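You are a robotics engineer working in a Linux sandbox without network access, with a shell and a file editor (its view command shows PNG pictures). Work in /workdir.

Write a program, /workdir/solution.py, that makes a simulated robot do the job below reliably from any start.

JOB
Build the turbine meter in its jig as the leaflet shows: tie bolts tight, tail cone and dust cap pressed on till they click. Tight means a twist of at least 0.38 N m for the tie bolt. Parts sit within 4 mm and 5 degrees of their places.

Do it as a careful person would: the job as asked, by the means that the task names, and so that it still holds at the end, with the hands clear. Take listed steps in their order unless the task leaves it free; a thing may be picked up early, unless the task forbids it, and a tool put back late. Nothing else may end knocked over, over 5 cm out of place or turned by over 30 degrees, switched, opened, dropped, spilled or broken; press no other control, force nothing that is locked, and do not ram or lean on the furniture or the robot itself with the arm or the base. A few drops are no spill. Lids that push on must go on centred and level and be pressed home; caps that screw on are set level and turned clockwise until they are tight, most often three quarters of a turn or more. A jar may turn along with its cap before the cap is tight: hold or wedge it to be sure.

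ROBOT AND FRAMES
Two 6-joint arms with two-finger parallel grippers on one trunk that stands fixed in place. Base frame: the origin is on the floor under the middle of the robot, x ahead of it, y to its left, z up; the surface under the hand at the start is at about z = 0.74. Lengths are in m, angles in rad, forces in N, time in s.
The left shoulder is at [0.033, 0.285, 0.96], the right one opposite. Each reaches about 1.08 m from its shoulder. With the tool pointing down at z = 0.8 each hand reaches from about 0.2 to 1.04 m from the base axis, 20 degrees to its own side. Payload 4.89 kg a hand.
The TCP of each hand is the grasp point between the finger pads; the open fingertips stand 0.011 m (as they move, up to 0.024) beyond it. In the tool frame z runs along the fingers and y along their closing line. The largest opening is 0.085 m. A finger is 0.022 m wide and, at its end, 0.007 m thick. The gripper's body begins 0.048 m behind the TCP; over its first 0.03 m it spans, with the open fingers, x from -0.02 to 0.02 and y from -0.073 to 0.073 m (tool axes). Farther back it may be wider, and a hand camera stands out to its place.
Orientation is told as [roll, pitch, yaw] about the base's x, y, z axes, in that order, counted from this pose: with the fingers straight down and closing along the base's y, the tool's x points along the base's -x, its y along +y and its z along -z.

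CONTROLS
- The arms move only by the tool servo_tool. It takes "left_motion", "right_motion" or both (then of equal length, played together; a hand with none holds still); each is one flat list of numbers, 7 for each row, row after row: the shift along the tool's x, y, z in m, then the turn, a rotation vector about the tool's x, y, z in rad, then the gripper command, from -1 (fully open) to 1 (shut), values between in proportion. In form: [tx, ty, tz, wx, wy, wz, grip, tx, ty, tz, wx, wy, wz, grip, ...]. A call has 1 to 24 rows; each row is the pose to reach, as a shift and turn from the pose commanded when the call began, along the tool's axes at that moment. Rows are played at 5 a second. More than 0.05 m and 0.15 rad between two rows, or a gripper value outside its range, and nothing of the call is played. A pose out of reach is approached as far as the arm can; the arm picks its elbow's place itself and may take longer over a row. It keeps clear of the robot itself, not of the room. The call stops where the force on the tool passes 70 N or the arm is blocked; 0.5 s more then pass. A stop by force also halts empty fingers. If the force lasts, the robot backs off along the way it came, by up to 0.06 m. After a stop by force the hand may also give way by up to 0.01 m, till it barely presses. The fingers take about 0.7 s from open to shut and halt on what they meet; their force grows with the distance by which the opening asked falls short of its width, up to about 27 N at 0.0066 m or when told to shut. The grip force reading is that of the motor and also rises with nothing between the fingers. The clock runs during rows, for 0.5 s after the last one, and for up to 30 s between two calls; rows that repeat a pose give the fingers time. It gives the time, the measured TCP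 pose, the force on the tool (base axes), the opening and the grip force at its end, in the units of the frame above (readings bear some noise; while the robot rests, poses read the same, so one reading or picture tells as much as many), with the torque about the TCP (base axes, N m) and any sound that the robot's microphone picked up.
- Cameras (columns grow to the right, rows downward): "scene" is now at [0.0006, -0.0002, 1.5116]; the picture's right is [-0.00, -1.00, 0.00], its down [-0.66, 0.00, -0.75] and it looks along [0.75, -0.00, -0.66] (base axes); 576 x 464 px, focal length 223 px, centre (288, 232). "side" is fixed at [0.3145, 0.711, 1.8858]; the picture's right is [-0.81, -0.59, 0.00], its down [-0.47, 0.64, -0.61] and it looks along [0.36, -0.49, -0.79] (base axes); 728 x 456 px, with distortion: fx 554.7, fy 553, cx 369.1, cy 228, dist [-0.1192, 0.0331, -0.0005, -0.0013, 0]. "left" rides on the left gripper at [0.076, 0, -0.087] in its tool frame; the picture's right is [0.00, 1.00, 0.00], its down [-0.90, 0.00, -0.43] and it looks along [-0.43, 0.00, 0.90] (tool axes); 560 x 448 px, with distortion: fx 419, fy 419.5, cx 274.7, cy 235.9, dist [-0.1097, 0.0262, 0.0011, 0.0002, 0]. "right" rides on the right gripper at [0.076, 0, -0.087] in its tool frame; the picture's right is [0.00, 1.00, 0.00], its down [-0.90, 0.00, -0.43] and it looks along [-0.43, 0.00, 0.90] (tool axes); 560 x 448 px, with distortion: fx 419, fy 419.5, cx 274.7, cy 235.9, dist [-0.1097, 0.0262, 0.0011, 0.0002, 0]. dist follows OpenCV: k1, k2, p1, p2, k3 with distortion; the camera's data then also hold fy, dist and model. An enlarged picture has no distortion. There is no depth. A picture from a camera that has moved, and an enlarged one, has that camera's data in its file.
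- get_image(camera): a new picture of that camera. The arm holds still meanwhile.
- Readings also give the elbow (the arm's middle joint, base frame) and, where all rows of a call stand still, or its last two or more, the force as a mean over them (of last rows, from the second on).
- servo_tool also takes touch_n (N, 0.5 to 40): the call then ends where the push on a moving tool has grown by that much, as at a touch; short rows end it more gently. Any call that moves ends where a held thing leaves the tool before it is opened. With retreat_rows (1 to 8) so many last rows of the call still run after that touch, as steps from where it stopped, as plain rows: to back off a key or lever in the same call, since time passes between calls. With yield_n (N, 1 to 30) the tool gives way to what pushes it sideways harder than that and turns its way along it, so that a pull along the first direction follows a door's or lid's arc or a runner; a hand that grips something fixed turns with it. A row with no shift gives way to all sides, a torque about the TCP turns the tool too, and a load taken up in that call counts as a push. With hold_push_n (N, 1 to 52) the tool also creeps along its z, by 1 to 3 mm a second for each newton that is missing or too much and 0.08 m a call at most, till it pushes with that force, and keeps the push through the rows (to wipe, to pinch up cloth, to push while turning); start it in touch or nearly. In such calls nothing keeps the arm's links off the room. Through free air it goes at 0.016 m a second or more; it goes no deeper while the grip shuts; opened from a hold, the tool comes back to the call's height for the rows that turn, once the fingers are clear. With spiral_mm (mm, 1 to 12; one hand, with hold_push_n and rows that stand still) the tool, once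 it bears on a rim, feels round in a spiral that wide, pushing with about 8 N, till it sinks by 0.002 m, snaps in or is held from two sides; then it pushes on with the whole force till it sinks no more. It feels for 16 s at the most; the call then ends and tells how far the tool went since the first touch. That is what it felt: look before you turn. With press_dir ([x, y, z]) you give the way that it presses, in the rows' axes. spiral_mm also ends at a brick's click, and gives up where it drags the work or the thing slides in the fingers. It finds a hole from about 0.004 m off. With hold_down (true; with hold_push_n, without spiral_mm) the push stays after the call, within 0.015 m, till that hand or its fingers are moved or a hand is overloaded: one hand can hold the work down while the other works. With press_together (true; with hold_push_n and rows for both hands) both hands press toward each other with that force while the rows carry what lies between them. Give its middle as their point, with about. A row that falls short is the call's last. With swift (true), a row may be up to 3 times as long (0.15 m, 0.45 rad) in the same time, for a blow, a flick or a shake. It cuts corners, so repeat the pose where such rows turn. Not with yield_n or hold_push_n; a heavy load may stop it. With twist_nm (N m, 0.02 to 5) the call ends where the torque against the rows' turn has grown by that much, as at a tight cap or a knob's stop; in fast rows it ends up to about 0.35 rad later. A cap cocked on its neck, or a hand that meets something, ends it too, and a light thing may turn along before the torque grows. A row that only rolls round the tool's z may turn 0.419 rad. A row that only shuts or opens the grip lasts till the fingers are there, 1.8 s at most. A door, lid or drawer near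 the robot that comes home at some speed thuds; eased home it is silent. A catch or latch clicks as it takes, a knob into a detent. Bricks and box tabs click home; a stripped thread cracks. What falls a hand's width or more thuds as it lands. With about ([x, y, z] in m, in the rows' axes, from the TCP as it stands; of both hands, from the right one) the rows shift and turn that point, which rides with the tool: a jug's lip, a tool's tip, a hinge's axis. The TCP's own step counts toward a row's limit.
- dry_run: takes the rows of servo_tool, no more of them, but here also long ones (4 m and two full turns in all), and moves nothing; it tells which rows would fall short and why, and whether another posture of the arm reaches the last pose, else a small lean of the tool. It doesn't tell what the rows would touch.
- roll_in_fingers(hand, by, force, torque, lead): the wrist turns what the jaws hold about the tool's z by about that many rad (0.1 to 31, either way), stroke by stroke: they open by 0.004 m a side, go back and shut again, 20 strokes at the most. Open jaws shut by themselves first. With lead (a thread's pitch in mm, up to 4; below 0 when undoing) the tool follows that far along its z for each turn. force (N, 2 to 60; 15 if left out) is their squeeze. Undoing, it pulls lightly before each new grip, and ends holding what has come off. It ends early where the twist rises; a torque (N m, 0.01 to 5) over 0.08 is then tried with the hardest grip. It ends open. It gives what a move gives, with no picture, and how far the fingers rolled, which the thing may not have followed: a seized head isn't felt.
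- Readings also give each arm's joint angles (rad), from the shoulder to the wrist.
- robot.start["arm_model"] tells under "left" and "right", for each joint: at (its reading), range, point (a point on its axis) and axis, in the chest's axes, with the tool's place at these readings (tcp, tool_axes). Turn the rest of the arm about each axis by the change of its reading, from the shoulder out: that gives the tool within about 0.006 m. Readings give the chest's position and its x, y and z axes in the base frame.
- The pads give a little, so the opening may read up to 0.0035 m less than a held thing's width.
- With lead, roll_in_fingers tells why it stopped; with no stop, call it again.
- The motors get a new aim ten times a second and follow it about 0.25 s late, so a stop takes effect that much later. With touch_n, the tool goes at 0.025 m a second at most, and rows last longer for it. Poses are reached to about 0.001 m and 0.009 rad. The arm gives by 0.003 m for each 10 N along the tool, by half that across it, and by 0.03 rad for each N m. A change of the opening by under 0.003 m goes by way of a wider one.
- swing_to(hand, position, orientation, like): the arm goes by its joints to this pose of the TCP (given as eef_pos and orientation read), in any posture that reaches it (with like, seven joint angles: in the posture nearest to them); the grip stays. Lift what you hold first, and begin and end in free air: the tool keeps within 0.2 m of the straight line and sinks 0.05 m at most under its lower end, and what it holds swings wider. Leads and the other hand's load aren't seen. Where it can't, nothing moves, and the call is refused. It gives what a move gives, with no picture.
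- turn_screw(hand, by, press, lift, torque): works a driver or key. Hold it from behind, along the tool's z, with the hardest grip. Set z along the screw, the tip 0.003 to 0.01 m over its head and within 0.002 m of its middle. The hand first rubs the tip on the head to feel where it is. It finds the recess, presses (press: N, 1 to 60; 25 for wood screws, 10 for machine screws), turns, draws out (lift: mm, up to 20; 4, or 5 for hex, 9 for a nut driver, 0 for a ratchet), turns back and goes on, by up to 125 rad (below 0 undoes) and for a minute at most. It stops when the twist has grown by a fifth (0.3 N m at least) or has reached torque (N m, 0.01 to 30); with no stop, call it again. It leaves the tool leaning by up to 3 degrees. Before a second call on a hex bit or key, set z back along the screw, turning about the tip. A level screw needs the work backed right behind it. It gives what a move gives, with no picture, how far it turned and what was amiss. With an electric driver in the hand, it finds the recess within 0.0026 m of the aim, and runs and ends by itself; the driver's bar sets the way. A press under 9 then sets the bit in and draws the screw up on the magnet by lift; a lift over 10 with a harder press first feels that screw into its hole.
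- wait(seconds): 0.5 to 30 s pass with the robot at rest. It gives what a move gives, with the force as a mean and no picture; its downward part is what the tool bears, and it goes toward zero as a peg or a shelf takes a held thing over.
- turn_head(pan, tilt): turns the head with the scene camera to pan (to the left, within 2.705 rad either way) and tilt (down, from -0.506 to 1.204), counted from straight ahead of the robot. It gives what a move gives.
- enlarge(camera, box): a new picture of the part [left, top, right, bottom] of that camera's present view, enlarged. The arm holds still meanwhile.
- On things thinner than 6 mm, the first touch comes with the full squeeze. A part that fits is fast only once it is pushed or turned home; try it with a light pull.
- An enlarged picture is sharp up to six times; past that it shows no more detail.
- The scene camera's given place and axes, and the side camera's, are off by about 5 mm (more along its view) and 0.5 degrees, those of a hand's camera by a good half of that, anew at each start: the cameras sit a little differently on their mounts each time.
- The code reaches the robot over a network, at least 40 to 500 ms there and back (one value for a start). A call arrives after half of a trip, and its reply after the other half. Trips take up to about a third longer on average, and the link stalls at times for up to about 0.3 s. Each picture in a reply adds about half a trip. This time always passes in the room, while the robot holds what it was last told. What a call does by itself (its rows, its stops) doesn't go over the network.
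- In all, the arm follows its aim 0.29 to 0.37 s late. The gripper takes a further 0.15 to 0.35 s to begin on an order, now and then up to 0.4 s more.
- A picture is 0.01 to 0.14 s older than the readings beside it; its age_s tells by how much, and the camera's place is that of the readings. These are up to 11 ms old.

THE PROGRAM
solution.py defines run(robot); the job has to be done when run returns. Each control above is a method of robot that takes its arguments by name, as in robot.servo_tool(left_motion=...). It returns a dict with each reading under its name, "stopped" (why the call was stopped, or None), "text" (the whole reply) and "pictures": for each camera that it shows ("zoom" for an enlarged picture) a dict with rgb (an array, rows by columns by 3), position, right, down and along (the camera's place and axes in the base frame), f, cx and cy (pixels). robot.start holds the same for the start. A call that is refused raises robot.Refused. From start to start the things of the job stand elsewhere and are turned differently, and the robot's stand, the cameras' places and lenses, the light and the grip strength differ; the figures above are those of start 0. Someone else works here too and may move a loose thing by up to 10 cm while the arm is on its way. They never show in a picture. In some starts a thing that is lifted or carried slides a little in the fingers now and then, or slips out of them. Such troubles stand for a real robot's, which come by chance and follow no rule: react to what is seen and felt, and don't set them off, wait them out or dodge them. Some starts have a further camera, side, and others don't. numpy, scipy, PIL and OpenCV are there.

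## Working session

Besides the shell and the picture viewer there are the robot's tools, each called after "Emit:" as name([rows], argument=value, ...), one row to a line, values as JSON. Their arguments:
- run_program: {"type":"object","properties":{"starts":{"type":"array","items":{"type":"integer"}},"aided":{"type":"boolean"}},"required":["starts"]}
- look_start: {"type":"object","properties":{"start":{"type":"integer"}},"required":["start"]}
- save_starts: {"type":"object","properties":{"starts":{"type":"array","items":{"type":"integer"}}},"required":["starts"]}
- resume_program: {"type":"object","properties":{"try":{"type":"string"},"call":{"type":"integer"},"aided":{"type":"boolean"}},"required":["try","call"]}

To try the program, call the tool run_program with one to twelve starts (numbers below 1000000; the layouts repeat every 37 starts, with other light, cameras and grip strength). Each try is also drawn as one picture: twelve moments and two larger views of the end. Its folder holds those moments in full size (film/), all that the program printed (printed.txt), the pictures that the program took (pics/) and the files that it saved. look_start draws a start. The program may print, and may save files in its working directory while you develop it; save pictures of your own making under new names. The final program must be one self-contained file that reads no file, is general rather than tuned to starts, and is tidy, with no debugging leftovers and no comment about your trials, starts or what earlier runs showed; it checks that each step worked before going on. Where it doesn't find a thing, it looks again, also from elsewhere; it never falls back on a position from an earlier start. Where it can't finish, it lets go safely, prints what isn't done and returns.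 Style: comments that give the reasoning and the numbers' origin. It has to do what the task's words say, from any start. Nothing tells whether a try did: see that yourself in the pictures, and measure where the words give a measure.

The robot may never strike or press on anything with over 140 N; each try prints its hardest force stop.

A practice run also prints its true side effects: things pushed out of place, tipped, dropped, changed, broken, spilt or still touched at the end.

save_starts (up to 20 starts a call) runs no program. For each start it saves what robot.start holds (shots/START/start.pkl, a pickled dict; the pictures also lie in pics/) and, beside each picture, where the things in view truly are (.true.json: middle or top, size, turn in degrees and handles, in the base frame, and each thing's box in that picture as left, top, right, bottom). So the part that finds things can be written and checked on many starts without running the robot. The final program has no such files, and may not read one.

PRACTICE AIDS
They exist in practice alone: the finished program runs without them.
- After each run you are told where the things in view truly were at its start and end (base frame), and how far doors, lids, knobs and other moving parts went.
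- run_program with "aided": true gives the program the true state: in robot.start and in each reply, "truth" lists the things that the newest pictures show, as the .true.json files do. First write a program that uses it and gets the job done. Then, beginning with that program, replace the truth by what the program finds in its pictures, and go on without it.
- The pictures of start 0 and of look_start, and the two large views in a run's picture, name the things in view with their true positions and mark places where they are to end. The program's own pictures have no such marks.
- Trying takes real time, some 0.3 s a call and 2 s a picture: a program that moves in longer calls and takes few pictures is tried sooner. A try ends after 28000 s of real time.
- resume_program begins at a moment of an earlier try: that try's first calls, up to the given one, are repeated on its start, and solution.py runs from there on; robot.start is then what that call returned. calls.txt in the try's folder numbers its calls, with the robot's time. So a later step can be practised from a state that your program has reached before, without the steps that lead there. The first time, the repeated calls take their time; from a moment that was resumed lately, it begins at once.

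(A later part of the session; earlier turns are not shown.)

```bash
cd /workdir; wc -l src/*.py; cat src/a_head.py src/b_shapes.py
```

```text
   122 src/a_head.py
   217 src/b_shapes.py
   241 src/c_vision.py
   223 src/d_hand.py
   121 src/e_board.py
   303 src/e_parts.py
   352 src/f_bench.py
   232 src/g_hands.py
   216 src/h_key.py
    91 src/i_job.py
  2118 total
"""Builds the turbine meter in its jig, in the order of the leaflet.

The head camera finds the board, the hand cameras find the parts on it. Each
part is measured by fitting the edges of its model to an enlarged picture three
times: where it lies, how it sits in the fingers, and where it has come to rest
on the stack. The last fit checks the step and gives the aim of the next one.

Lengths are in m and angles in rad, except in the tables of shapes (mm). A pose
is a 4 x 4 matrix. A part's frame has its origin in the middle of its foot and z
up along its axis.
"""
import collections
import functools
import itertools

import cv2
import numpy as np
from scipy.optimize import least_squares
from scipy.spatial.transform import Rotation

MM = 1e-3
DEG = np.pi / 180
UP = np.array([0.0, 0.0, 1.0])
TOOL_DOWN = np.diag([-1.0, 1.0, -1.0])  # the tool's axes at orientation [0, 0, 0]


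class Stuck(Exception):
    """The job can't go on."""


class Trouble(Exception):
    """An attempt did not work; the text says what was seen or felt."""


class Awkward(Trouble):
    """The part is at hand, but can't go to its place as it lies or is held."""


# --------------------------------------------------------------------------
# Poses
# --------------------------------------------------------------------------

def turn(vector):
    return cv2.Rodrigues(np.asarray(vector, float))[0]


def turn_vector(matrix):
    return Rotation.from_matrix(matrix[:3, :3]).as_rotvec()


def about_z(angle):
    return turn([0, 0, angle])


def pose(place=(0, 0, 0), axes=np.eye(3)):
    out = np.eye(4)
    out[:3, :3], out[:3, 3] = axes, place
    return out


def inverse(frame):
    return pose(-frame[:3, :3].T @ frame[:3, 3], frame[:3, :3].T)


def carry(frame, points):
    """Points given in the frame, in the axes that the frame is given in."""
    return np.asarray(points, float) @ frame[:3, :3].T + frame[:3, 3]


def shifted(frame, shift):
    return pose(frame[:3, 3] + shift, frame[:3, :3])


def spun(frame, angle):
    """The frame, turned about its own z."""
    return frame @ pose(axes=about_z(angle))


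def unit(vectors):
    vectors = np.asarray(vectors, float)
    return vectors / (np.linalg.norm(vectors, axis=-1, keepdims=True) + 1e-12)


def swing(start, end):
    """The smallest rotation that takes one direction to another."""
    axis = np.cross(start, end)
    angle = np.arctan2(np.linalg.norm(axis), np.dot(start, end))
    return turn(angle * unit(axis + [1e-9, 0, 0]))


def angle_between(first, second):
    return np.linalg.norm(turn_vector(inverse(first) @ second))


def lean_of(frame):
    return np.arccos(np.clip(frame[2, 2], -1, 1))


def yaw_of(frame):
    """The turn about the vertical that is left once the lean is taken out."""
    level = swing(frame[:3, 2], UP) @ frame[:3, :3]
    return np.arctan2(level[1, 0], level[0, 0])


def turns(frame, period=None):
    """The poses in which a shape of this period looks the same; a choice of them if it is round."""
    return [spun(frame, angle) for angle in np.arange(0, 2 * np.pi - 0.01, period or 15 * DEG)]


def wrap(angle, period=2 * np.pi):
    return (angle + period / 2) % period - period / 2


def apart(first, second):
    """The level distance between two poses."""
    return np.linalg.norm(first[:2, 3] - second[:2, 3])


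def best_of(trials):
    """Of tuples that begin with a merit, the one with the highest."""
    return max(trials, key=lambda trial: trial[0])


# --------------------------------------------------------------------------
# Shapes. All sizes were measured in calibrated pictures from several sides.
# --------------------------------------------------------------------------

class Piece:
    """A solid of revolution.

    outline: the corners (r, z) of its section, anticlockwise, in mm.
    rings: the circles (r, z) that show as edges in a picture.
    """
    CELL = 0.2  # mm; the grid in which the section is looked up

    def __init__(self, outline, rings, place=(0, 0, 0), axes=np.eye(3), clear=False):
        self.frame = pose(np.array(place) * MM, axes)
        self.clear = clear
        corners = np.array(outline, float)
        self.size = corners.max(0) * MM
        # The section is shrunk by a cell, so that an edge doesn't hide itself.
        cells = np.round(corners / self.CELL).astype(np.int32) + [0, 2]
        section = np.zeros(cells.max(0)[::-1] + 3, np.uint8)
        self.section = cv2.erode(cv2.fillPoly(section, [cells], 1), np.ones((3, 3)))
        self.rings = self.dotted(rings)
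        # Any other corner shows only where one of its two faces is turned away.
        faces = unit((np.roll(corners, -1, 0) - corners)[:, ::-1] * [1, -1])
        self.folds = self.dotted([(*corner, *faces[k - 1], *faces[k])
                                  for k, corner in enumerate(outline)
                                  if corner not in rings and corner[0] > corners[:, 0].min()], 7)
        # Outward faces give the contour: (r, z, the normal's r and z) every 1.5 mm.
        skin = []
        for start, end in zip(corners, np.roll(corners, -1, 0)):
            run = end - start
            count = int(np.linalg.norm(run) / 1.5) if run[1] > 0 else 0
            skin += [(*(start + run * (k + 0.5) / count) * MM, *unit([run[1], -run[0]]))
                     for k in range(count)]
        self.skin = np.array(skin).reshape(-1, 4)
        # The surface as points 3 mm apart, to keep the hands clear of it.
        a, r, z = np.array([(angle, *spot) for start, end in zip(corners, np.roll(corners, -1, 0))
                            for spot in np.linspace(start, end, 1 + int(np.hypot(*end - start) / 3), False)
                            for angle in np.linspace(0, 2 * np.pi, 1 + int(2 * spot[0]), False)]).T
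        self.cloud = carry(self.frame, np.c_[r * np.cos(a), r * np.sin(a), z] * MM)

    @staticmethod
    def dotted(circles, columns=3):
        """Rows (angle, r, z, ...) for a point every 2 mm or so round each circle."""
        return np.array([(angle, r * MM, z * MM, *rest) for r, z, *rest in circles
                         for angle in np.linspace(0, 2 * np.pi, max(36, int(3 * r)), False)]
                        ).reshape(-1, columns)

    def edges(self, eye):
        """Points on the rings and on the contour as seen from eye, and their tangents."""
        eye = carry(inverse(self.frame), eye)
        a, r, z, out, up, next_out, next_up = self.folds.T
        level, rise = eye[0] * np.cos(a) + eye[1] * np.sin(a) - r, eye[2] - z
        folded = (out * level + up * rise) * (next_out * level + next_up * rise) < 0
        a, r, z = np.vstack([self.rings, self.folds[folded, :3]]).T
        points = [np.c_[r * np.cos(a), r * np.sin(a), z]]
        tangents = [np.c_[-np.sin(a), np.cos(a), 0 * a]]
        r, z, out, up = self.skin.T
        # On the contour the normal is square to the line of sight.
        cosine = (r * out - (eye[2] - z) * up) / (out * np.hypot(*eye[:2]) + 1e-9)
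        seen = abs(cosine) < 0.97
        r, z, out, up = self.skin[seen].T
        for sign in (-1, 1):
            a = np.arctan2(eye[1], eye[0]) + sign * np.arccos(cosine[seen])
            points.append(np.c_[r * np.cos(a), r * np.sin(a), z])
            tangents.append(np.c_[-up * np.cos(a), -up * np.sin(a), out])
        return carry(self.frame, np.vstack(points)), np.vstack(tangents) @ self.frame[:3, :3].T

    def holds(self, points):
        local = carry(inverse(self.frame), points) / (self.CELL * MM)
        rows, columns = self.section.shape
        row = np.clip(local[..., 2] + 2.5, 0, rows - 1).astype(int)
        column = np.minimum(np.hypot(local[..., 0], local[..., 1]) + 0.5, columns - 1)
        return self.section[row, column.astype(int)] > 0


class Shape:
    """A round core, and pieces and straight edges (mm) that stand out from it.

    hull: pieces that take up room but have no edges to go by.
    period: the turn after which the shape looks the same; None if it is round.
    blur: how far (mm) its edges may show from where they are modelled.
    """
    # Steps along a line of sight: fine ones over a part's own size, then on past a bolt's height.
    SIGHT = np.cumsum(np.r_[np.linspace(0.7, 3, 36), [5] * 22]) * MM

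    def __init__(self, core, extras=(), lines=(), period=None, hull=(), blur=0.25):
        self.core, self.extras, self.period = list(core), list(extras), period
        self.body, self.blur = self.core + list(hull), blur * MM
        self.cloud = np.vstack([piece.cloud for piece in self.body + self.extras])
        self.radius = max(piece.size[0] for piece in self.body)
        self.height = self.cloud[:, 2].max()
        self.middle = UP * self.height / 2
        self.span = np.hypot(*self.cloud[:, :2].T).max()
        self.extent = np.linalg.norm(self.cloud - self.middle, axis=1).max()
        self.lines = np.array([(start + (end - start) * (k + 0.5) / count, unit(end - start))
                               for start, end in np.reshape(lines, (-1, 2, 3)) * MM
                               for count in [1 + int(np.linalg.norm(end - start) / (2 * MM))]
                               for k in range(count)]).reshape(-1, 2, 3)

    def edges(self, eye, whole=True):
        """The edge points that an eye (in the shape's frame) sees, and their tangents.

        whole: with all that stands out from the core, whose turn must then be known.
        """
        whole = whole or not self.core
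        found = [piece.edges(eye) for piece in self.core + self.extras * whole]
        found += [(self.lines[:, 0], self.lines[:, 1])] * whole
        points, tangents = (np.vstack(each) for each in zip(*found))
        seen = ~self.hides(points, eye, whole, steps=36)
        return points[seen], tangents[seen]

    def hides(self, points, eye, whole=True, steps=None):
        sight = points[:, None] + unit(eye - points)[:, None] * self.SIGHT[:steps, None]
        hidden = np.zeros(len(points), bool)
        for piece in self.body + self.extras * whole:
            if not piece.clear:
                hidden |= piece.holds(sight).any(1)
        return hidden


def tube(inner, outer, low, high):
    return [(inner, low), (outer, low), (outer, high), (inner, high)]


def spigot(z):
    """The chamfered steel collar, 10 mm high, that centres the next part."""
    top = [(19, z + 8.8), (17.8, z + 10), (17, z + 10), (16.3, z + 9.3)]
    return Piece([(16.3, z), (19, z)] + top, top + [(19, z)])


def lugs(thickness, mouth, bore, depth):
    """The three bolt lugs of a flange, and their straight upper edges."""
    pieces, lines = [], []
    for angle in LUG_ANGLES:
        axes = about_z(angle)
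        hole = [(mouth, thickness), (bore, thickness - depth)]
        pieces.append(Piece([(bore, 0), (11, 0), (11, thickness)] + hole,
                            [(11, thickness)] + hole, axes @ [BOLT_CIRCLE / MM, 0, 0]))
        # Only the outer half of the rim is an edge.
        around, radius, _ = pieces[-1].rings.T
        pieces[-1].rings = pieces[-1].rings[(radius < 10 * MM) | (np.cos(around - angle) > 0)]
        lines += [[axes @ (x, y, thickness) for x in (28, 43)] for y in (-11, 11)]
    return dict(extras=pieces, lines=lines, period=2 * np.pi / 3)


def hexagon(corner):
    return np.array([about_z(angle) @ [corner, 0, 0] for angle in np.arange(7) * 60 * DEG])


def bent_hexagon(long, short, bend, corner):
    """The hex key, standing on its long arm, with the short one along x."""
    tilts = np.r_[0, 0, 30, 60, 90, 90] * DEG
    path = np.c_[bend - bend * np.cos(tilts), 0 * tilts, long - bend + bend * np.sin(tilts)]
    path[0, 2], path[-1, 0] = 0, short
    rings = [spot + hexagon(corner) @ turn([0, tilt, 0]).T for spot, tilt in zip(path, tilts)]
    lines = [(a[k], b[k]) for a, b in zip(rings, rings[1:]) for k in range(6)]
    lines += [ring[k:k + 2] for ring in (rings[0], rings[-1]) for k in range(6)]
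    rods = [Piece(tube(0, 0.87 * corner, 0, np.linalg.norm(b - a)), [], a, swing(UP, unit(b - a)))
            for a, b in zip(path, path[1:])]
    return Shape([], lines=lines, period=2 * np.pi, hull=rods, blur=0.45)


def hexagon_end(corner, length):
    """The key's tip. Its end face is dotted densely, since that alone fixes it lengthwise."""
    ring = hexagon(corner)
    dots = np.vstack([np.linspace(a, b, 7, False) for a, b in zip(ring, ring[1:])] + [ring[:1]])
    lines = [(spot, spot + length * UP) for spot in ring[:6]] + list(zip(dots, dots[1:]))
    return Shape([], lines=lines, period=2 * np.pi,
                 hull=[Piece(tube(0, 0.87 * corner, 0, length), [])])


BOLT_CIRCLE = 43 * MM
LUG_ANGLES = np.array([0, 120, -120]) * DEG
ALONG_X = turn([0, np.pi / 2, 0])

BASE = Shape([Piece(tube(16.3, 29, 0, 14), [(29, 14)]), spigot(14)], **lugs(14, 7, 3.9, 3))
GASKET = Shape([Piece(tube(20, 25, 0, 4), [(20, 4), (25, 3.8), (25, 0.3)])])
SPOOL = Shape([Piece(tube(16.3, 25, 0, 29.7), [(25, 29.7), (25, 0)]), spigot(30)])
STRAIGHTENER = Shape([Piece(tube(0, 15.8, 0.6, 29.6),
                            [(15.8, 29.6), (14.4, 30), (8, 30), (7, 30)])])
CARRIER = Shape([Piece(tube(16.3, 25, 0, 13.8), [(25, 13.8), (25, 0)]), spigot(14),
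                 Piece([(0, 16), (6, 16), (6, 25.5), (2.5, 25.5), (2.5, 63), (1.5, 64), (0, 64)],
                       [(6, 25.5)])])
BEARING = Shape([Piece([(2.7, 0), (8, 0), (8, 7.7), (3.8, 8), (2.7, 6.9)],
                       [(8, 7.7), (6.6, 8), (4.8, 8), (3.8, 8), (2.7, 6.9), (8, 0)])])
ROTOR = Shape([Piece([(2.7, 0), (8, 0), (8, 14), (3.8, 14), (2.7, 12.9)],
                     [(8, 14), (3.8, 14), (2.7, 12.9)])],
              hull=[Piece(tube(7, 15, 0.5, 13), [])])  # the blades
CONE = Shape([Piece([(0, 0), (8, 0), (8, 11.5), (6.2, 15), (2, 18), (0, 18)], [(8, 0), (8, 7.5)])])
HOUSING = Shape([Piece(tube(16.3, 29, 0, 9.5), [(29, 9.5), (16.3, 9.5), (25, 9.5)]),
                 Piece(tube(16.3, 25, 9.5, 49.3), [(25, 49.3)], clear=True), spigot(50)])
COLLAR = Shape([Piece(tube(25.6, 29.5, 0, 14), [(29.5, 14), (25.6, 14)])],
               [Piece([(0, 0), (5, 0), (5, 11), (5.9, 11), (5.9, 20), (4.9, 21), (0, 21)], [(5.9, 11)],
                      (29.5, 0, 7), ALONG_X)], period=2 * np.pi)
FLANGE = Shape([Piece(tube(16.3, 29, 0, 12), [(29, 12)]),
                Piece([(16.3, 12), (20, 12), (20, 34.8), (18.8, 36), (16.3, 36)],
                      [(20, 34.8), (18.8, 36), (16.3, 36), (20, 12)])], **lugs(12, 5.2, 4.2, 1))
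CAP = Shape([Piece(tube(0, 22.9, 0, 13.4), [(22.9, 13.4), (22.9, 0)])])
# An M8 thread looks 7.1 to 7.7 mm thick, depending on the angle of view.
BOLT = Shape([Piece([(0, 0), (2.8, 0), (3.75, 1), (3.75, 130), (6.5, 130), (6.5, 137.3),
                     (5.8, 138), (0, 138)], [(6.5, 130), (6.5, 137.3)])], blur=0.45)
BOLT_HEAD = Shape([Piece([(0, 0), (6.5, 0), (6.5, 7.3), (5.8, 8), (3.8, 8), (0, 6)],
                         [(6.5, 0), (3.8, 8)])])
KEY = bent_hexagon(91, 32.5, 10, 3.4)
KEY_TIP = hexagon_end(3.4, 12)

RODS = BOLT, KEY
SNAPS = CONE, CAP
REVERSIBLE = GASKET, STRAIGHTENER, BEARING, ROTOR, COLLAR  # the same either way up

JIG_PINS = Shape([], hull=[Piece(tube(0, 3.2, 0, 12), [], about_z(angle) @ [43, y, 0])
                           for angle in LUG_ANGLES for y in (-14.5, 14.5)])
PEG = Shape([Piece(tube(0, 22, 0, 9), []), Piece(tube(0, 18.5, 9, 15), [(18.5, 15)])])
SLEEVE = Shape([Piece(tube(4.3, 7.9, 0, 55), [(7.9, 55), (4.3, 55)])])
RAIL = Shape([], hull=[Piece(tube(0, 5, 0, 55), [], (-27.5, 0, 5), ALONG_X)])
```

```bash
cd /workdir; cat src/c_vision.py
```

```text
# --------------------------------------------------------------------------
# Fitting shapes to pictures
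# --------------------------------------------------------------------------

class View:
    """An undistorted picture with its camera's pose (x right, y down, z ahead)."""
    DIRECTIONS = 12  # edges are sorted by direction in steps of 15 degrees

    def __init__(self, picture, camera=None, tool=None, opening=None):
        self.rgb, self.f = picture["rgb"], picture["f"]
        self.centre = np.array([picture["cx"], picture["cy"]]) - 0.5
        if "dist" in picture:
            lens = np.diag([self.f, picture.get("fy", self.f), 1.0])
            ideal = np.diag([self.f, self.f, 1.0])
            lens[:2, 2] = ideal[:2, 2] = self.centre
            self.rgb = cv2.undistort(self.rgb, lens, np.array(picture["dist"]), None, ideal)
        self.camera = given_camera(picture) if camera is None else camera
        self.tool, self.opening = tool, opening
        self.hands = [] if tool is None else [(tool, finger_boxes(opening))]
        self.image = cv2.GaussianBlur(self.rgb.astype(np.float32), (0, 0), 0.8)
        # A root evens out contrast, so that black parts show their edges too.
        self.image = 16 * np.sqrt(self.image + 4)
        self.size = np.array(self.rgb.shape[1::-1])
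        self.screens = []  # things that may hide what is fitted
        self.unexplained = np.ones(self.rgb.shape[:2], np.float32)
        self._maps = {}

    @property
    def eye(self):
        return self.camera[:3, 3]

    def project(self, points):
        local = (np.asarray(points) - self.eye) @ self.camera[:3, :3]
        return self.f * local[..., :2] / np.maximum(local[..., 2:], 1e-3) + self.centre

    def rays(self, pixels):
        flat = (np.asarray(pixels, float) - self.centre) / self.f
        return np.concatenate([flat, np.ones_like(flat[..., :1])], -1) @ self.camera[:3, :3].T

    def on_plane(self, pixels, point, normal):
        rays = self.rays(pixels)
        return self.eye + rays * ((point - self.eye) @ normal) / (rays @ normal)[..., None]

    def scale(self, point):
        """Pixels to the metre at this point."""
        return self.f / max((point - self.eye) @ self.camera[:3, 2], 0.02)

    def shows(self, points, border=4):
        """Whether points lie in the picture and not behind a hand."""
        pixels = self.project(points)
        inside = ((pixels > border) & (pixels < self.size - 1 - border)).all(-1)
        for tool, boxes in self.hands:
            eye = carry(inverse(tool), self.eye)
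            ray = carry(inverse(tool), points) - eye + 1e-9
            for low, high in boxes:
                enter, leave = (low - 0.5 * MM - eye) / ray, (high + 0.5 * MM - eye) / ray
                first = np.minimum(enter, leave).max(-1)
                inside &= (first > np.maximum(enter, leave).min(-1)) | (first > 1)
        return inside

    def outline(self, shape, frame, whole=True, border=4):
        """The shape's visible edge points: in the room, as pixels, and their normals there."""
        points, tangents = shape.edges(carry(inverse(frame), self.eye), whole)
        points, tangents = carry(frame, points), tangents @ frame[:3, :3].T
        seen = self.shows(points, border)
        for screen in self.screens:
            local = inverse(screen.frame)
            seen &= ~screen.shape.hides(carry(local, points), carry(local, self.eye))
        points, pixels = points[seen], self.project(points[seen])
        along = unit(self.project(points + 0.1 * MM * tangents[seen]) - pixels)
        return points, pixels, along[:, ::-1] * [1, -1]

    def nearest_edges(self, pixels, normals, reach):
        """How far along each normal the likeliest edge lies, and whether there is one."""
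        steps = np.arange(-np.ceil(reach) - 1.5, np.ceil(reach) + 1.6, 0.5)
        lines = []
        for aside in (-1.5, 0, 1.5):
            spots = (pixels + aside * normals[:, ::-1] * [1, -1])[:, None]
            spots = (spots + steps[:, None] * normals[:, None]).astype(np.float32)
            lines.append(cv2.remap(self.image, spots, None, cv2.INTER_LINEAR,
                                   borderMode=cv2.BORDER_REPLICATE))
        mean = sum(lines) / 3
        across = np.linalg.norm(mean[:, 2:] - mean[:, :-2], axis=-1)
        along = np.linalg.norm(lines[2] - lines[0], axis=-1)[:, 2:-2] / 3
        before, here, after, steps = across[:, :-2], across[:, 1:-1], across[:, 2:], steps[2:-2]
        # An edge is a peak above the grain that runs within 25 degrees of the model's.
        peak = (here >= before) & (here > after) & (here > 2) & (along < 0.47 * here)
        merit = peak * np.sqrt(here) * np.exp(-(steps / reach) ** 2 * 1.5)
        best = np.arange(len(pixels)), merit.argmax(1)
        bend = np.minimum(before[best] - 2 * here[best] + after[best], -1e-6)
        offsets = steps[best[1]] + np.clip(0.25 * (before[best] - after[best]) / bend, -0.5, 0.5)
        return offsets, merit[best] > 0

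    def tint(self, pixels):
        """The logarithms of red and of blue against green; shade leaves them alone."""
        colours = np.log(cv2.remap(self.rgb, pixels.astype(np.float32), None, cv2.INTER_LINEAR) + 8.0)
        return colours[..., [0, 2]] - colours[..., [1]]

    def explain(self, cloud):
        """Takes the edges of a known thing out of later searches."""
        pixels = np.round(self.project(cloud[self.shows(cloud)])).astype(int)
        if len(pixels):
            dots = np.ones_like(self.unexplained)
            dots[pixels[:, 1], pixels[:, 0]] = 0
            width = 1 + 2 * int(3 * MM * self.scale(cloud.mean(0)))
            self.unexplained *= cv2.erode(dots, np.ones((width, width)))
            self._maps = {}

    def edge_maps(self, shrink):
        """For each direction, how much each pixel of the shrunk picture is an edge of it."""
        if shrink not in self._maps:
            small, wanted = (cv2.resize(each, None, fx=1 / shrink, fy=1 / shrink,
                                        interpolation=cv2.INTER_AREA)
                             for each in (self.image, self.unexplained))
            dx, dy = (cv2.Sobel(small, -1, *order) / 8 for order in ((1, 0), (0, 1)))
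            xx, xy, yy = (dx * dx).sum(-1), (dx * dy).sum(-1), (dy * dy).sum(-1)
            power = xx + yy + 1e-6
            # Shading makes a broad slope; an edge stands out from the slope round it.
            ridge = np.maximum(np.sqrt(power) - 0.85 * cv2.blur(np.sqrt(power), (5, 5)), 0)
            strength = wanted * ridge ** 2 / (ridge ** 2 + 0.8)
            maps = []
            for angle in np.arange(self.DIRECTIONS) * np.pi / self.DIRECTIONS:
                c, s = np.cos(angle), np.sin(angle)
                share = (c * c * xx + 2 * c * s * xy + s * s * yy) / power
                maps.append(cv2.GaussianBlur((strength * share ** 6).astype(np.float32),
                                             (0, 0), 0.8))
            self._maps[shrink] = maps
        return self._maps[shrink]

    def slide(self, shape, frame, doubt, whole=True, grain=0.6 * MM, normal=UP):
        """Slides the shape by up to doubt in the plane of normal. Gives the best match and pose."""
        middle = carry(frame, shape.middle)
        shrink = max(1, int(round(grain * self.scale(middle))))
        maps = self.edge_maps(shrink)
        # What lies outside the picture counts as not matched, or any scrap would do.
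        _, pixels, normals = self.outline(shape, frame, whole, border=-np.inf)
        if len(pixels) < 12:
            return 0.0, frame
        every = 1 + len(pixels) // 250
        cells = np.round((pixels[::every] + 0.5) / shrink - 0.5).astype(int)
        kinds = np.arctan2(normals[::every, 1], normals[::every, 0]) / np.pi * self.DIRECTIONS
        reach = int(doubt * self.scale(middle) / shrink)
        steps = np.arange(-reach, reach + 1) * shrink
        spots = self.project(middle) + np.stack(np.meshgrid(steps, steps), -1)
        shifts = self.on_plane(spots, middle, normal) - middle
        # A straight edge matches anywhere along itself, so a slight slope favours the middle.
        # It steepens beyond doubt, which a glancing view of the plane soon reaches.
        far = (shifts ** 2).sum(-1) / doubt ** 2
        total = (-len(cells) * (0.01 * far + np.maximum(far - 2, 0))).astype(np.float32)
        for (u, v), kind in zip(cells, np.round(kinds).astype(int) % self.DIRECTIONS):
            left, top = max(u - reach, 0), max(v - reach, 0)
            patch = maps[kind][top:max(v + reach + 1, 0), left:max(u + reach + 1, 0)]
            left, top = left - u + reach, top - v + reach
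            total[top:top + patch.shape[0], left:left + patch.shape[1]] += patch
        _, match, _, (column, row) = cv2.minMaxLoc(total)
        return match / len(cells), shifted(frame, shifts[row, column])


def given_camera(picture):
    axes = np.column_stack([picture[name] for name in ("right", "down", "along")])
    return pose(picture["position"], Rotation.from_matrix(axes).as_matrix())


def edge_equations(view, shape, frame, pivot, reach, whole=True):
    """Linear equations for a shift and a turn about pivot that puts the outline on its edges.

    Gives the rows, their right sides in pixels, and for each outline point whether an
    edge lies within reach of it.
    """
    points, pixels, normals = view.outline(shape, frame, whole)
    if len(points) == 0:
        return np.zeros((0, 6)), np.zeros(0), np.zeros(0, bool)
    near = reach * view.scale(points.mean(0))
    reach = max(near, 1.5)
    offsets, found = view.nearest_edges(pixels, normals, reach)
    depth = (points - view.eye) @ view.camera[:3, 2]
    away = -((pixels - view.centre) * normals).sum(1) / view.f
    pull = np.c_[normals, away] @ view.camera[:3, :3].T * (view.f / depth)[:, None]
    weights = found / np.sqrt(1 + (offsets / (0.3 * reach)) ** 2)
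    rows = np.c_[pull, np.cross(points - pivot, pull)] * weights[:, None]
    return rows, offsets * weights, found & (abs(offsets) < max(near, 0.8))


def nudged(frame, step, pivot):
    """The frame after a shift and a turn about pivot."""
    rotation = turn(step[3:])
    return pose(pivot + step[:3] + rotation @ (frame[:3, 3] - pivot), rotation @ frame[:3, :3])


FREE = (20 * MM, 20 * MM, 20 * MM, 0.5, 0.5, 0.5)
STANDING = (20 * MM, 20 * MM, 0.01 * MM, 1e-4, 1e-4, 0.5)
COARSE_TO_FINE = np.array([1.2, 0.9, 0.7, 0.5, 0.4, 0.3, 0.3, 0.25]) * MM


def refine(views, shape, frame, slack=FREE, axes=np.eye(3), whole=True, reaches=COARSE_TO_FINE):
    """Fits the pose to the edges. Gives the share of the outline that is matched, and the pose.

    slack: how far the pose may be from the first guess, along and about the given axes.
    """
    # Neighbouring edge points err together, so each counts as good to about 2 pixels.
    spring = 2 * np.kron(np.eye(2), axes.T) / np.array(slack)[:, None]
    moved = np.zeros(6)
    for reach in np.maximum(reaches, shape.blur):
        pivot = carry(frame, shape.middle)
        rows, sides, matched = zip(*[edge_equations(view, shape, frame, pivot, reach, whole)
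                                     for view in views])
        step = np.linalg.lstsq(np.vstack([*rows, spring]),
                               np.concatenate([*sides, -spring @ moved]), rcond=None)[0]
        frame, moved = nudged(frame, step, pivot), moved + step
    return min(each.mean() if len(each) >= 20 else 0.0 for each in matched), frame


def best_yaw(view, shape, frame, span, doubt=1.5 * MM, normal=UP):
    """Turns the shape about its axis, within span, to where its extras match best."""
    return best_of(view.slide(shape, spun(frame, angle), doubt, normal=normal)
                   for angle in np.arange(-span / 2, span / 2 + 1e-6, 3 * DEG))


def sighted(views, shape, frame, doubt, grain):
    """Slides the shape in two views, and puts it where their lines of sight cross."""
    matches, found = zip(*[view.slide(shape, frame, doubt, False, grain, view.camera[:3, 2])
                           for view in views])
    rays = [unit(carry(each, shape.middle) - view.eye) for each, view in zip(found, views)]
    across = [np.eye(3) - np.outer(ray, ray) for ray in rays]
    point = np.linalg.solve(sum(across), sum(each @ view.eye for each, view in zip(across, views)))
    gap = np.linalg.norm(across[0] @ (point - views[0].eye))
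    return np.mean(matches) - gap / 0.03, shifted(frame, point - carry(frame, shape.middle))


def attitudes(shape):
    """Axes that sample the ways in which the shape may lie, 6 mm apart at its far ends."""
    step = min(6 * MM / shape.extent, 20 * DEG)
    if shape in RODS:
        leans = np.array([70, 80, 90, 100, 110] + [-80, -90, -100] * (shape is KEY)) * DEG
    else:
        leans = np.linspace(0, np.pi, 1 + 2 * round(np.pi / 2 / step))
        leans = leans[leans < (91 if shape in REVERSIBLE else 181) * DEG]
    return [about_z(yaw) @ turn([lean, 0, 0]) for lean in leans
            for yaw in np.linspace(0, 2 * np.pi, 1 + int(2 * np.pi * abs(np.sin(lean)) / step), False)]
```

```bash
cd /workdir; cat src/d_hand.py src/e_board.py
```

```text
# --------------------------------------------------------------------------
# The arms
# --------------------------------------------------------------------------

OPEN = 85 * MM
# The hand camera as drawn: it looks 25.5 degrees inward from beside the fingers.
CAMERA_MOUNT = pose((0.076, 0, -0.087), turn([0, -25.47 * DEG, 0]) @ about_z(np.pi / 2))


def tip_reach(opening):
    """How far the fingertips stand beyond the TCP: they swing on links of 55 mm."""
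    return np.sqrt((55 * MM) ** 2 - (opening / 2 - 6.5 * MM) ** 2) - 30.7 * MM


def finger_boxes(opening):
    """Pad, finger and linkage of either side as boxes (low and high corner) in the tool's frame."""
    boxes = []
    for half_width, inner, outer, back, front in ((11, 0, 7, 38, 0), (7.5, 7, 14, 38, 6),
                                                  (18, 0, 33, 100, 38)):
        for side in (-1, 1):
            corners = np.array([(-half_width, inner, -back), (half_width, outer, -front)]) * MM
            corners = (corners + [0, opening / 2, tip_reach(opening)]) * [1, side, 1]
            boxes.append((corners.min(0), corners.max(0)))
    return boxes


# Palm, wrist, camera with its bracket, and the box opposite it, as seen by the other hand.
BODY_BOXES = np.array([[(-20, -45, -100), (20, 45, -48)], [(-45, -45, -300), (45, 45, -100)],
                       [(38, -16, -126), (100, 16, -81)], [(-56, -19, -121), (-35, 19, -83)]]) * MM


@functools.cache
def hand_boxes(opening):
    return np.concatenate([finger_boxes(opening), BODY_BOXES])


def clearance(tool, opening, cloud, least=0.012):
    """The least distance between the hand and a cloud of points, if under least."""
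    x, y, z = tool[:3, :3].T @ (cloud - tool[:3, 3]).T
    for low, high in hand_boxes(opening):
        near = np.flatnonzero(z < high[2] + least)
        near = near[(y[near] > low[1] - least) & (y[near] < high[1] + least)]
        local = np.c_[x[near], y[near], z[near]]
        gaps = np.maximum(np.maximum(low - local, local - high), 0)
        least = np.sqrt((gaps * gaps).sum(1).min(initial=least ** 2))
    return least


def tool_axes(yaw, pitch=0.0):
    """Fingers down, turned by yaw, then tipped by pitch away from the camera's side."""
    return about_z(yaw) @ turn([0, -pitch, 0]) @ TOOL_DOWN


class Arm:
    # From robot.start["arm_model"]: upper arm plus forearm, the wrist's offsets to the side
    # and ahead, and from the wrist to the TCP.
    LENGTH, SIDEWAYS, AHEAD, HAND = 0.817, 0.134, 0.100, 0.242
    SPARE = 6 * MM  # keeps the elbow bent by 0.24 rad
    ROLL = 2.8  # the last joint turns 3.05 rad either way
    TILT = 63 * DEG  # any flatter, and the wrist would come down to the bench

    def __init__(self, robot, side):
        self.robot, self.side = robot, side
        self.inward = 1 if side == "right" else -1
        self.shoulder = np.array([0.06, -0.42 * self.inward, 0.96])
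        # Parked, the hand is over the gap between the robot and the bench.
        self.park = pose((0.45, -0.40 * self.inward, 1.15), TOOL_DOWN)
        self.mount, self.lens = CAMERA_MOUNT, robot.start["pictures"][side]
        self.reply = robot.start
        self.aim = self.tool  # the pose last commanded, which rows are counted from
        self.asked = OPEN
        self.clicks = 0  # how many the microphone has picked up

    def read(self, name):
        return np.array(self.reply[f"{self.side}_{name}"])

    @property
    def tool(self):
        axes = Rotation.from_euler("xyz", self.read("orientation")).as_matrix()
        return pose(self.read("eef_pos"), axes @ TOOL_DOWN)

    @property
    def opening(self):
        return float(self.read("grip_width"))

    @property
    def force(self):
        return self.read("wrist_force")

    def holds(self, width):
        """Whether the fingers are shut on something this wide. The pads give by up to 3.5 mm."""
        return self.asked == 0 and -4.5 * MM < self.opening - width < 1.5 * MM

    # ---- reach

    def heading(self, point):
        return np.arctan2(*(point - self.shoulder)[1::-1])

    def posture(self, tool):
        """The reach that is left at this pose, and the last joint's angle."""
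        wrist = tool[:3, 3] - self.HAND * tool[:3, 2] - self.shoulder
        distance = np.hypot(*wrist[:2])
        if distance < 0.27:  # the hand would meet its own shoulder
            return -1.0, 0.0
        heading = np.arctan2(wrist[1], wrist[0]) - self.inward * np.arcsin(self.SIDEWAYS / distance)
        across = np.array([-np.sin(heading), np.cos(heading), 0])
        x, y, z = tool[:3, 2]
        ahead = unit([-z * across[1], z * across[0], x * across[1] - y * across[0]])  # z cross across
        joint = wrist - self.AHEAD * ahead - self.inward * self.SIDEWAYS * across
        roll = np.arctan2(-tool[:3, 1] @ ahead, -tool[:3, 0] @ ahead)
        return min(self.LENGTH - self.SPARE - np.linalg.norm(joint), (distance - 0.27) / 4), roll

    def strain(self, tool, lift):
        """What it costs to work at this pose and to come and go by lift; infinite if out of reach."""
        (spare, roll), (spare_above, _) = self.posture(tool), self.posture(shifted(tool, lift))
        spare = min(spare, spare_above)
        if spare < 0 or abs(roll) > self.ROLL or -tool[2, 2] < np.cos(self.TILT):
            return np.inf
        return (roll / 3) ** 2 + (1 - min(spare / 0.025, 1)) ** 2

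    def leaned(self, tool, pivot=None, most=50 * DEG):
        """The pose, with the fingers tipped outward about pivot just as far as reach demands."""
        pivot = tool[:3, 3] if pivot is None else pivot
        axis = about_z(self.heading(pivot)) @ [0, -1, 0]
        for angle in np.arange(0, most, 1 * DEG):
            trial = nudged(tool, np.r_[0, 0, 0, angle * axis], pivot)
            if self.posture(trial)[0] >= 0:
                return trial
        return None

    # ---- moving

    def line(self, start, goal, step, angle):
        """Poses from start to goal. The wrist turns the way that its range allows."""
        ends = []
        for tool in (start, goal):
            upright = tool[:3, :3] @ TOOL_DOWN
            yaw, middle = yaw_of(upright), self.heading(tool[:3, 3]) + self.posture(tool)[1]
            ends.append(np.r_[tool[:3, 3], turn_vector(swing(UP, upright[:, 2]))[:2],
                              middle + wrap(yaw - middle)])
        change = ends[1] - ends[0]
        count = 1 + int(max(np.linalg.norm(change[:3]) / step, np.linalg.norm(change[3:]) / angle))
        return [pose(x[:3], turn([*x[3:5], 0]) @ tool_axes(x[5]))
                for x in np.linspace(*ends, count + 1)[1:]]

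    def play(self, poses, opening=None, **options):
        """Runs through the poses. Gives why the robot stopped, or None."""
        self.asked = self.asked if opening is None else float(np.clip(opening, 0, OPEN))
        for first in range(0, len(poses), 24):
            chunk, rows = poses[first:first + 24], []
            for tool in chunk:
                step = inverse(self.aim) @ tool
                rows += [*step[:3, 3], *turn_vector(step), 1 - 2 * self.asked / OPEN]
            self.take(self.robot.servo_tool(**{self.side + "_motion": [float(x) for x in rows]},
                                            **options), chunk[-1])
            if self.reply["stopped"]:
                return self.reply["stopped"]
        return None

    def take(self, reply, goal=None):
        """Notes a reply. The robot resets its commanded pose wherever it falls short."""
        self.reply = reply
        self.clicks += any(line.startswith("heard") and ("snap" in line or "click" in line)
                           for line in reply["text"].splitlines())
        miss = np.eye(4) if goal is None else inverse(goal) @ self.tool
        # Play in the joints accounts for up to 3 mm and 0.015 rad.
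        arrived = np.linalg.norm(miss[:3, 3]) < 3.5 * MM and np.linalg.norm(turn_vector(miss)) < 0.02
        self.aim = goal if goal is not None and arrived and not reply["stopped"] else self.tool

    def move(self, goal, opening=None, step=0.03, angle=0.12, **options):
        """Goes straight to goal; the repeated row lets the arm come to rest."""
        return self.play(self.line(self.aim, goal, step, angle) + [goal], opening, **options)

    def steer(self, goal, point=(0, 0, 0), **options):
        """Like move, but counted from where this point of the hand truly is.

        A turn of under 0.008 rad is the wrist's play, and would only swing to the other side.
        """
        true = self.tool
        axes = (self.aim if angle_between(self.aim, true) < 0.008 else true)[:3, :3]
        self.aim = pose(carry(true, point) - axes @ point, axes)
        return self.move(goal, **options)

    def press(self, poses, force, **options):
        """Like play, while the tool presses straight down with this force."""
        down = [float(x) for x in -self.aim[2, :3]]
        return self.play(poses, hold_push_n=force, press_dir=down, **options)

    def grip(self, opening):
        self.play([self.aim], opening)

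    def rest(self, seconds=0.5):
        self.take(self.robot.wait(seconds=seconds), self.aim)

    # ---- looking

    def viewing(self, point, axes, distance):
        """The pose with these axes from which the camera looks straight at point."""
        return pose(point - axes @ carry(CAMERA_MOUNT, [0, 0, distance]), axes)

    def look(self, point=None, size=None, box=(0, 0, 560, 448)):
        """An enlarged picture: of box, or of a patch of this size around point."""
        if point is not None:
            lens = self.lens
            local = carry(inverse(self.tool @ self.mount), point)
            local[2] = max(local[2], 0.05)
            pixel = cv2.projectPoints(local, np.zeros(3), np.zeros(3), np.eye(3),
                                      np.array(lens["dist"], float))[0].ravel()
            whole = np.array(lens["rgb"].shape[1::-1])
            # Six times is the most that adds detail.
            half = whole / 2 * np.clip(size * lens["f"] / local[2] / whole[1], 1 / 6, 1)
            middle = np.clip(pixel * lens["f"] + [lens["cx"], lens["cy"]], half, whole - half)
            box = (*(middle - half), *(middle + half))
        picture = self.robot.enlarge(camera=self.side, box=[float(x) for x in box])
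        picture = picture["pictures"]["zoom"]
        # The TCP's reading has the truer place. The picture's own axes are a second
        # reading of the orientation, so the two are averaged.
        tool = self.tool
        second = (given_camera(picture) @ inverse(CAMERA_MOUNT))[:3, :3]
        tool = pose(tool[:3, 3], turn(turn_vector(second @ tool[:3, :3].T) / 2) @ tool[:3, :3])
        return View(picture, tool @ self.mount, tool, self.opening)


# --------------------------------------------------------------------------
# The board. Its frame lies on its top face under the jig's axis, with x toward
# the leaflet. Its fittings keep their places on it.
# --------------------------------------------------------------------------

BOARD_TOP = 0.748  # first guess of the height; the calibration measures it
BOARD_THICKNESS = 8 * MM
BOARD_LOW, BOARD_HIGH = np.array([-0.13, -0.36]), np.array([0.17, 0.36])
PEGS = [(x, y, 0) for y in (0.118, 0.2) for x in (-0.08, 0.002)]
SLEEVES = [(0.05, y, 0) for y in (-0.235, -0.28, -0.325)]
RAILS = [(0.1233, y, 0) for y in (-0.2674, -0.3464)]
GASKET_LEVEL = 9.3 * MM  # on the shoulder of its peg
KEY_PLACE = pose((0.109, -0.2555, 0.013), turn([np.pi / 2, 0, 0]))  # lying across the rails
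# Loose parts lie between the bench's front edge and the leaflet.
FIELD_LOW, FIELD_HIGH = np.array([-0.19, -0.57]), np.array([0.225, 0.57])


def block(low, high, step=3):
    """A box (mm) as a cloud of points."""
    sides = [np.linspace(a, b, 2 + int((b - a) / step)) for a, b in zip(low, high)]
    return np.stack(np.meshgrid(*sides), -1).reshape(-1, 3) * MM


# The leaflet is set up a little differently each time. It stays behind this leaning wall.
LEAFLET = block((0, -290, 0), (0, 290, 280), 8) @ turn([0, 20 * DEG, 0]).T + (0.195, 0, -BOARD_THICKNESS)
# The board's outline and the lettering on it.
MARKINGS = block((*BOARD_LOW / MM, -8), (*BOARD_HIGH / MM, 0))
MARKINGS = np.vstack([MARKINGS[np.isclose(MARKINGS[:, :2], BOARD_LOW).any(1)
                               | np.isclose(MARKINGS[:, :2], BOARD_HIGH).any(1)],
                      block((152, 220, 0), (164, 330, 0))])


def off_board(points):
    """The level step from the board to each point (board frame); zero on the board."""
    points = np.asarray(points)[..., :2]
    return points - np.clip(points, BOARD_LOW, BOARD_HIGH)


def rests(shape, place):
    """The ways the shape may rest near this place: on the board, beside it, or across its edge."""
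    beyond = np.maximum(BOARD_LOW - place[:2], place[:2] - BOARD_HIGH)
    doubt = 8 * MM
    ways = [pose((*place[:2], 0))] * int(beyond.max() < max(shape.span - shape.radius, doubt))
    ways += [pose((*place[:2], -BOARD_THICKNESS))] * int(beyond.max() > shape.radius - doubt)
    if -doubt < beyond.max() < shape.span + doubt:
        outward = np.diag(np.sign(place[:2]))[beyond > -shape.radius]
        for x, y in [*outward] + [unit(outward.sum(0))] * (len(outward) == 2):
            # Its rim is on the bench, and the board's edge is one to two radii from there.
            for lever in np.linspace(shape.radius, 2 * shape.span, 3):
                lean = min(np.arcsin(BOARD_THICKNESS / lever), 42 * DEG)
                axes = turn(lean * np.array([-y, x, 0]))
                foot = np.r_[place[:2], shape.radius * np.sin(lean) - BOARD_THICKNESS]
                ways.append(pose(foot - axes[:, 2] * [1, 1, 0] * shape.height / 2, axes))
    return ways


def find_board(view):
    """Matches the brown board on the green bench. Gives the board's frame."""
    cell = 5 * MM
    xs, ys = np.arange(-0.1, 1.5, cell), np.arange(-1.4, 1.4, cell)
    plane = np.stack([*np.meshgrid(xs, ys, indexing="ij"), np.full((len(xs), len(ys)), BOARD_TOP)], -1)
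    colours = np.log(view.rgb.astype(np.float32) + 12)
    redness = colours[..., 0] - colours[..., 1]
    redness = np.clip(redness - np.median(redness), -0.12, 0.2)
    plan = cv2.remap(redness, view.project(plane).astype(np.float32), None, cv2.INTER_LINEAR)
    half = 90
    steps = np.arange(-half, half + 1) * cell
    grid = np.stack(np.meshgrid(steps, steps, indexing="ij"), -1)
    plan = np.pad(plan, half)
    best = (-np.inf, None)
    for yaw in np.arange(-88, 89, 1.5) * DEG:  # the robot stands on the front side
        local = grid @ about_z(yaw)[:2, :2]
        outside = np.maximum(BOARD_LOW - local, local - BOARD_HIGH).max(-1)
        inner, rim = (outside < 0) & (outside > -0.05), (outside > 0) & (outside < 0.04)
        template = (inner / inner.sum() - rim / rim.sum()).astype(np.float32)
        _, contrast, _, (column, row) = cv2.minMaxLoc(cv2.matchTemplate(plan, template, cv2.TM_CCORR))
        if contrast > best[0]:
            best = contrast, pose((xs[row], ys[column], BOARD_TOP), about_z(yaw))
    return best[1]


def calibrate(sights, jig):
    """Finds the cameras' true mounts and the jig's pose from views of the jig.

    sights: (arm, view) pairs. Turning the hand moves a wrong mount's idea of the jig about,
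    so the mounts are right when all views agree. Gives the worst view's match and the jig.
    """
    arms = list(dict.fromkeys(arm for arm, _ in sights))
    found = [refine([view], BASE, view.slide(BASE, jig, 15 * MM)[1])[1]
             for _, view in sights]
    seen = [inverse(view.camera) @ frame for (_, view), frame in zip(sights, found)]
    # How firmly each view holds the jig, softened by the noise of the arm's readings.
    weights = []
    for (_, view), frame in zip(sights, found):
        rows = edge_equations(view, BASE, frame, view.eye, 0.3 * MM)[0]
        spread = np.linalg.inv(rows.T @ rows / 4 + np.eye(6)) + np.diag([(0.12 * MM) ** 2] * 3 + [4e-4 ** 2] * 3)
        weights.append(np.linalg.cholesky(np.linalg.inv(spread)).T)

    def unpack(x):
        mounts = {arm: CAMERA_MOUNT @ pose(x[4 + 6 * k:][:3], turn(x[7 + 6 * k:][:3]))
                  for k, arm in enumerate(arms)}
        return pose(jig[:3, 3] + x[:3], about_z(x[3]) @ jig[:3, :3]), mounts

    def misfit(x):
        frame, mounts = unpack(x)
        parts = [x[4:] / np.tile([4 * MM] * 3 + [0.008] * 3, len(arms))]  # the mounts' tolerance
        for (arm, view), local, weight in zip(sights, seen, weights):
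            camera = view.tool @ mounts[arm]
            error = camera @ local @ inverse(frame)
            eye = camera[:3, 3]
            parts.append(weight @ np.r_[carry(error, eye) - eye, turn_vector(error)])
        return np.concatenate(parts)

    x = least_squares(misfit, np.zeros(4 + 6 * len(arms)), loss="soft_l1", f_scale=2, x_scale=MM).x
    jig, mounts = unpack(x)
    for arm, view in sights:
        arm.mount, view.camera = mounts[arm], view.tool @ mounts[arm]
    return [refine([view], BASE, jig, slack=[0.15 * MM] * 3 + [1e-3] * 3, reaches=[0.3 * MM] * 2)[0]
            for _, view in sights], jig
```

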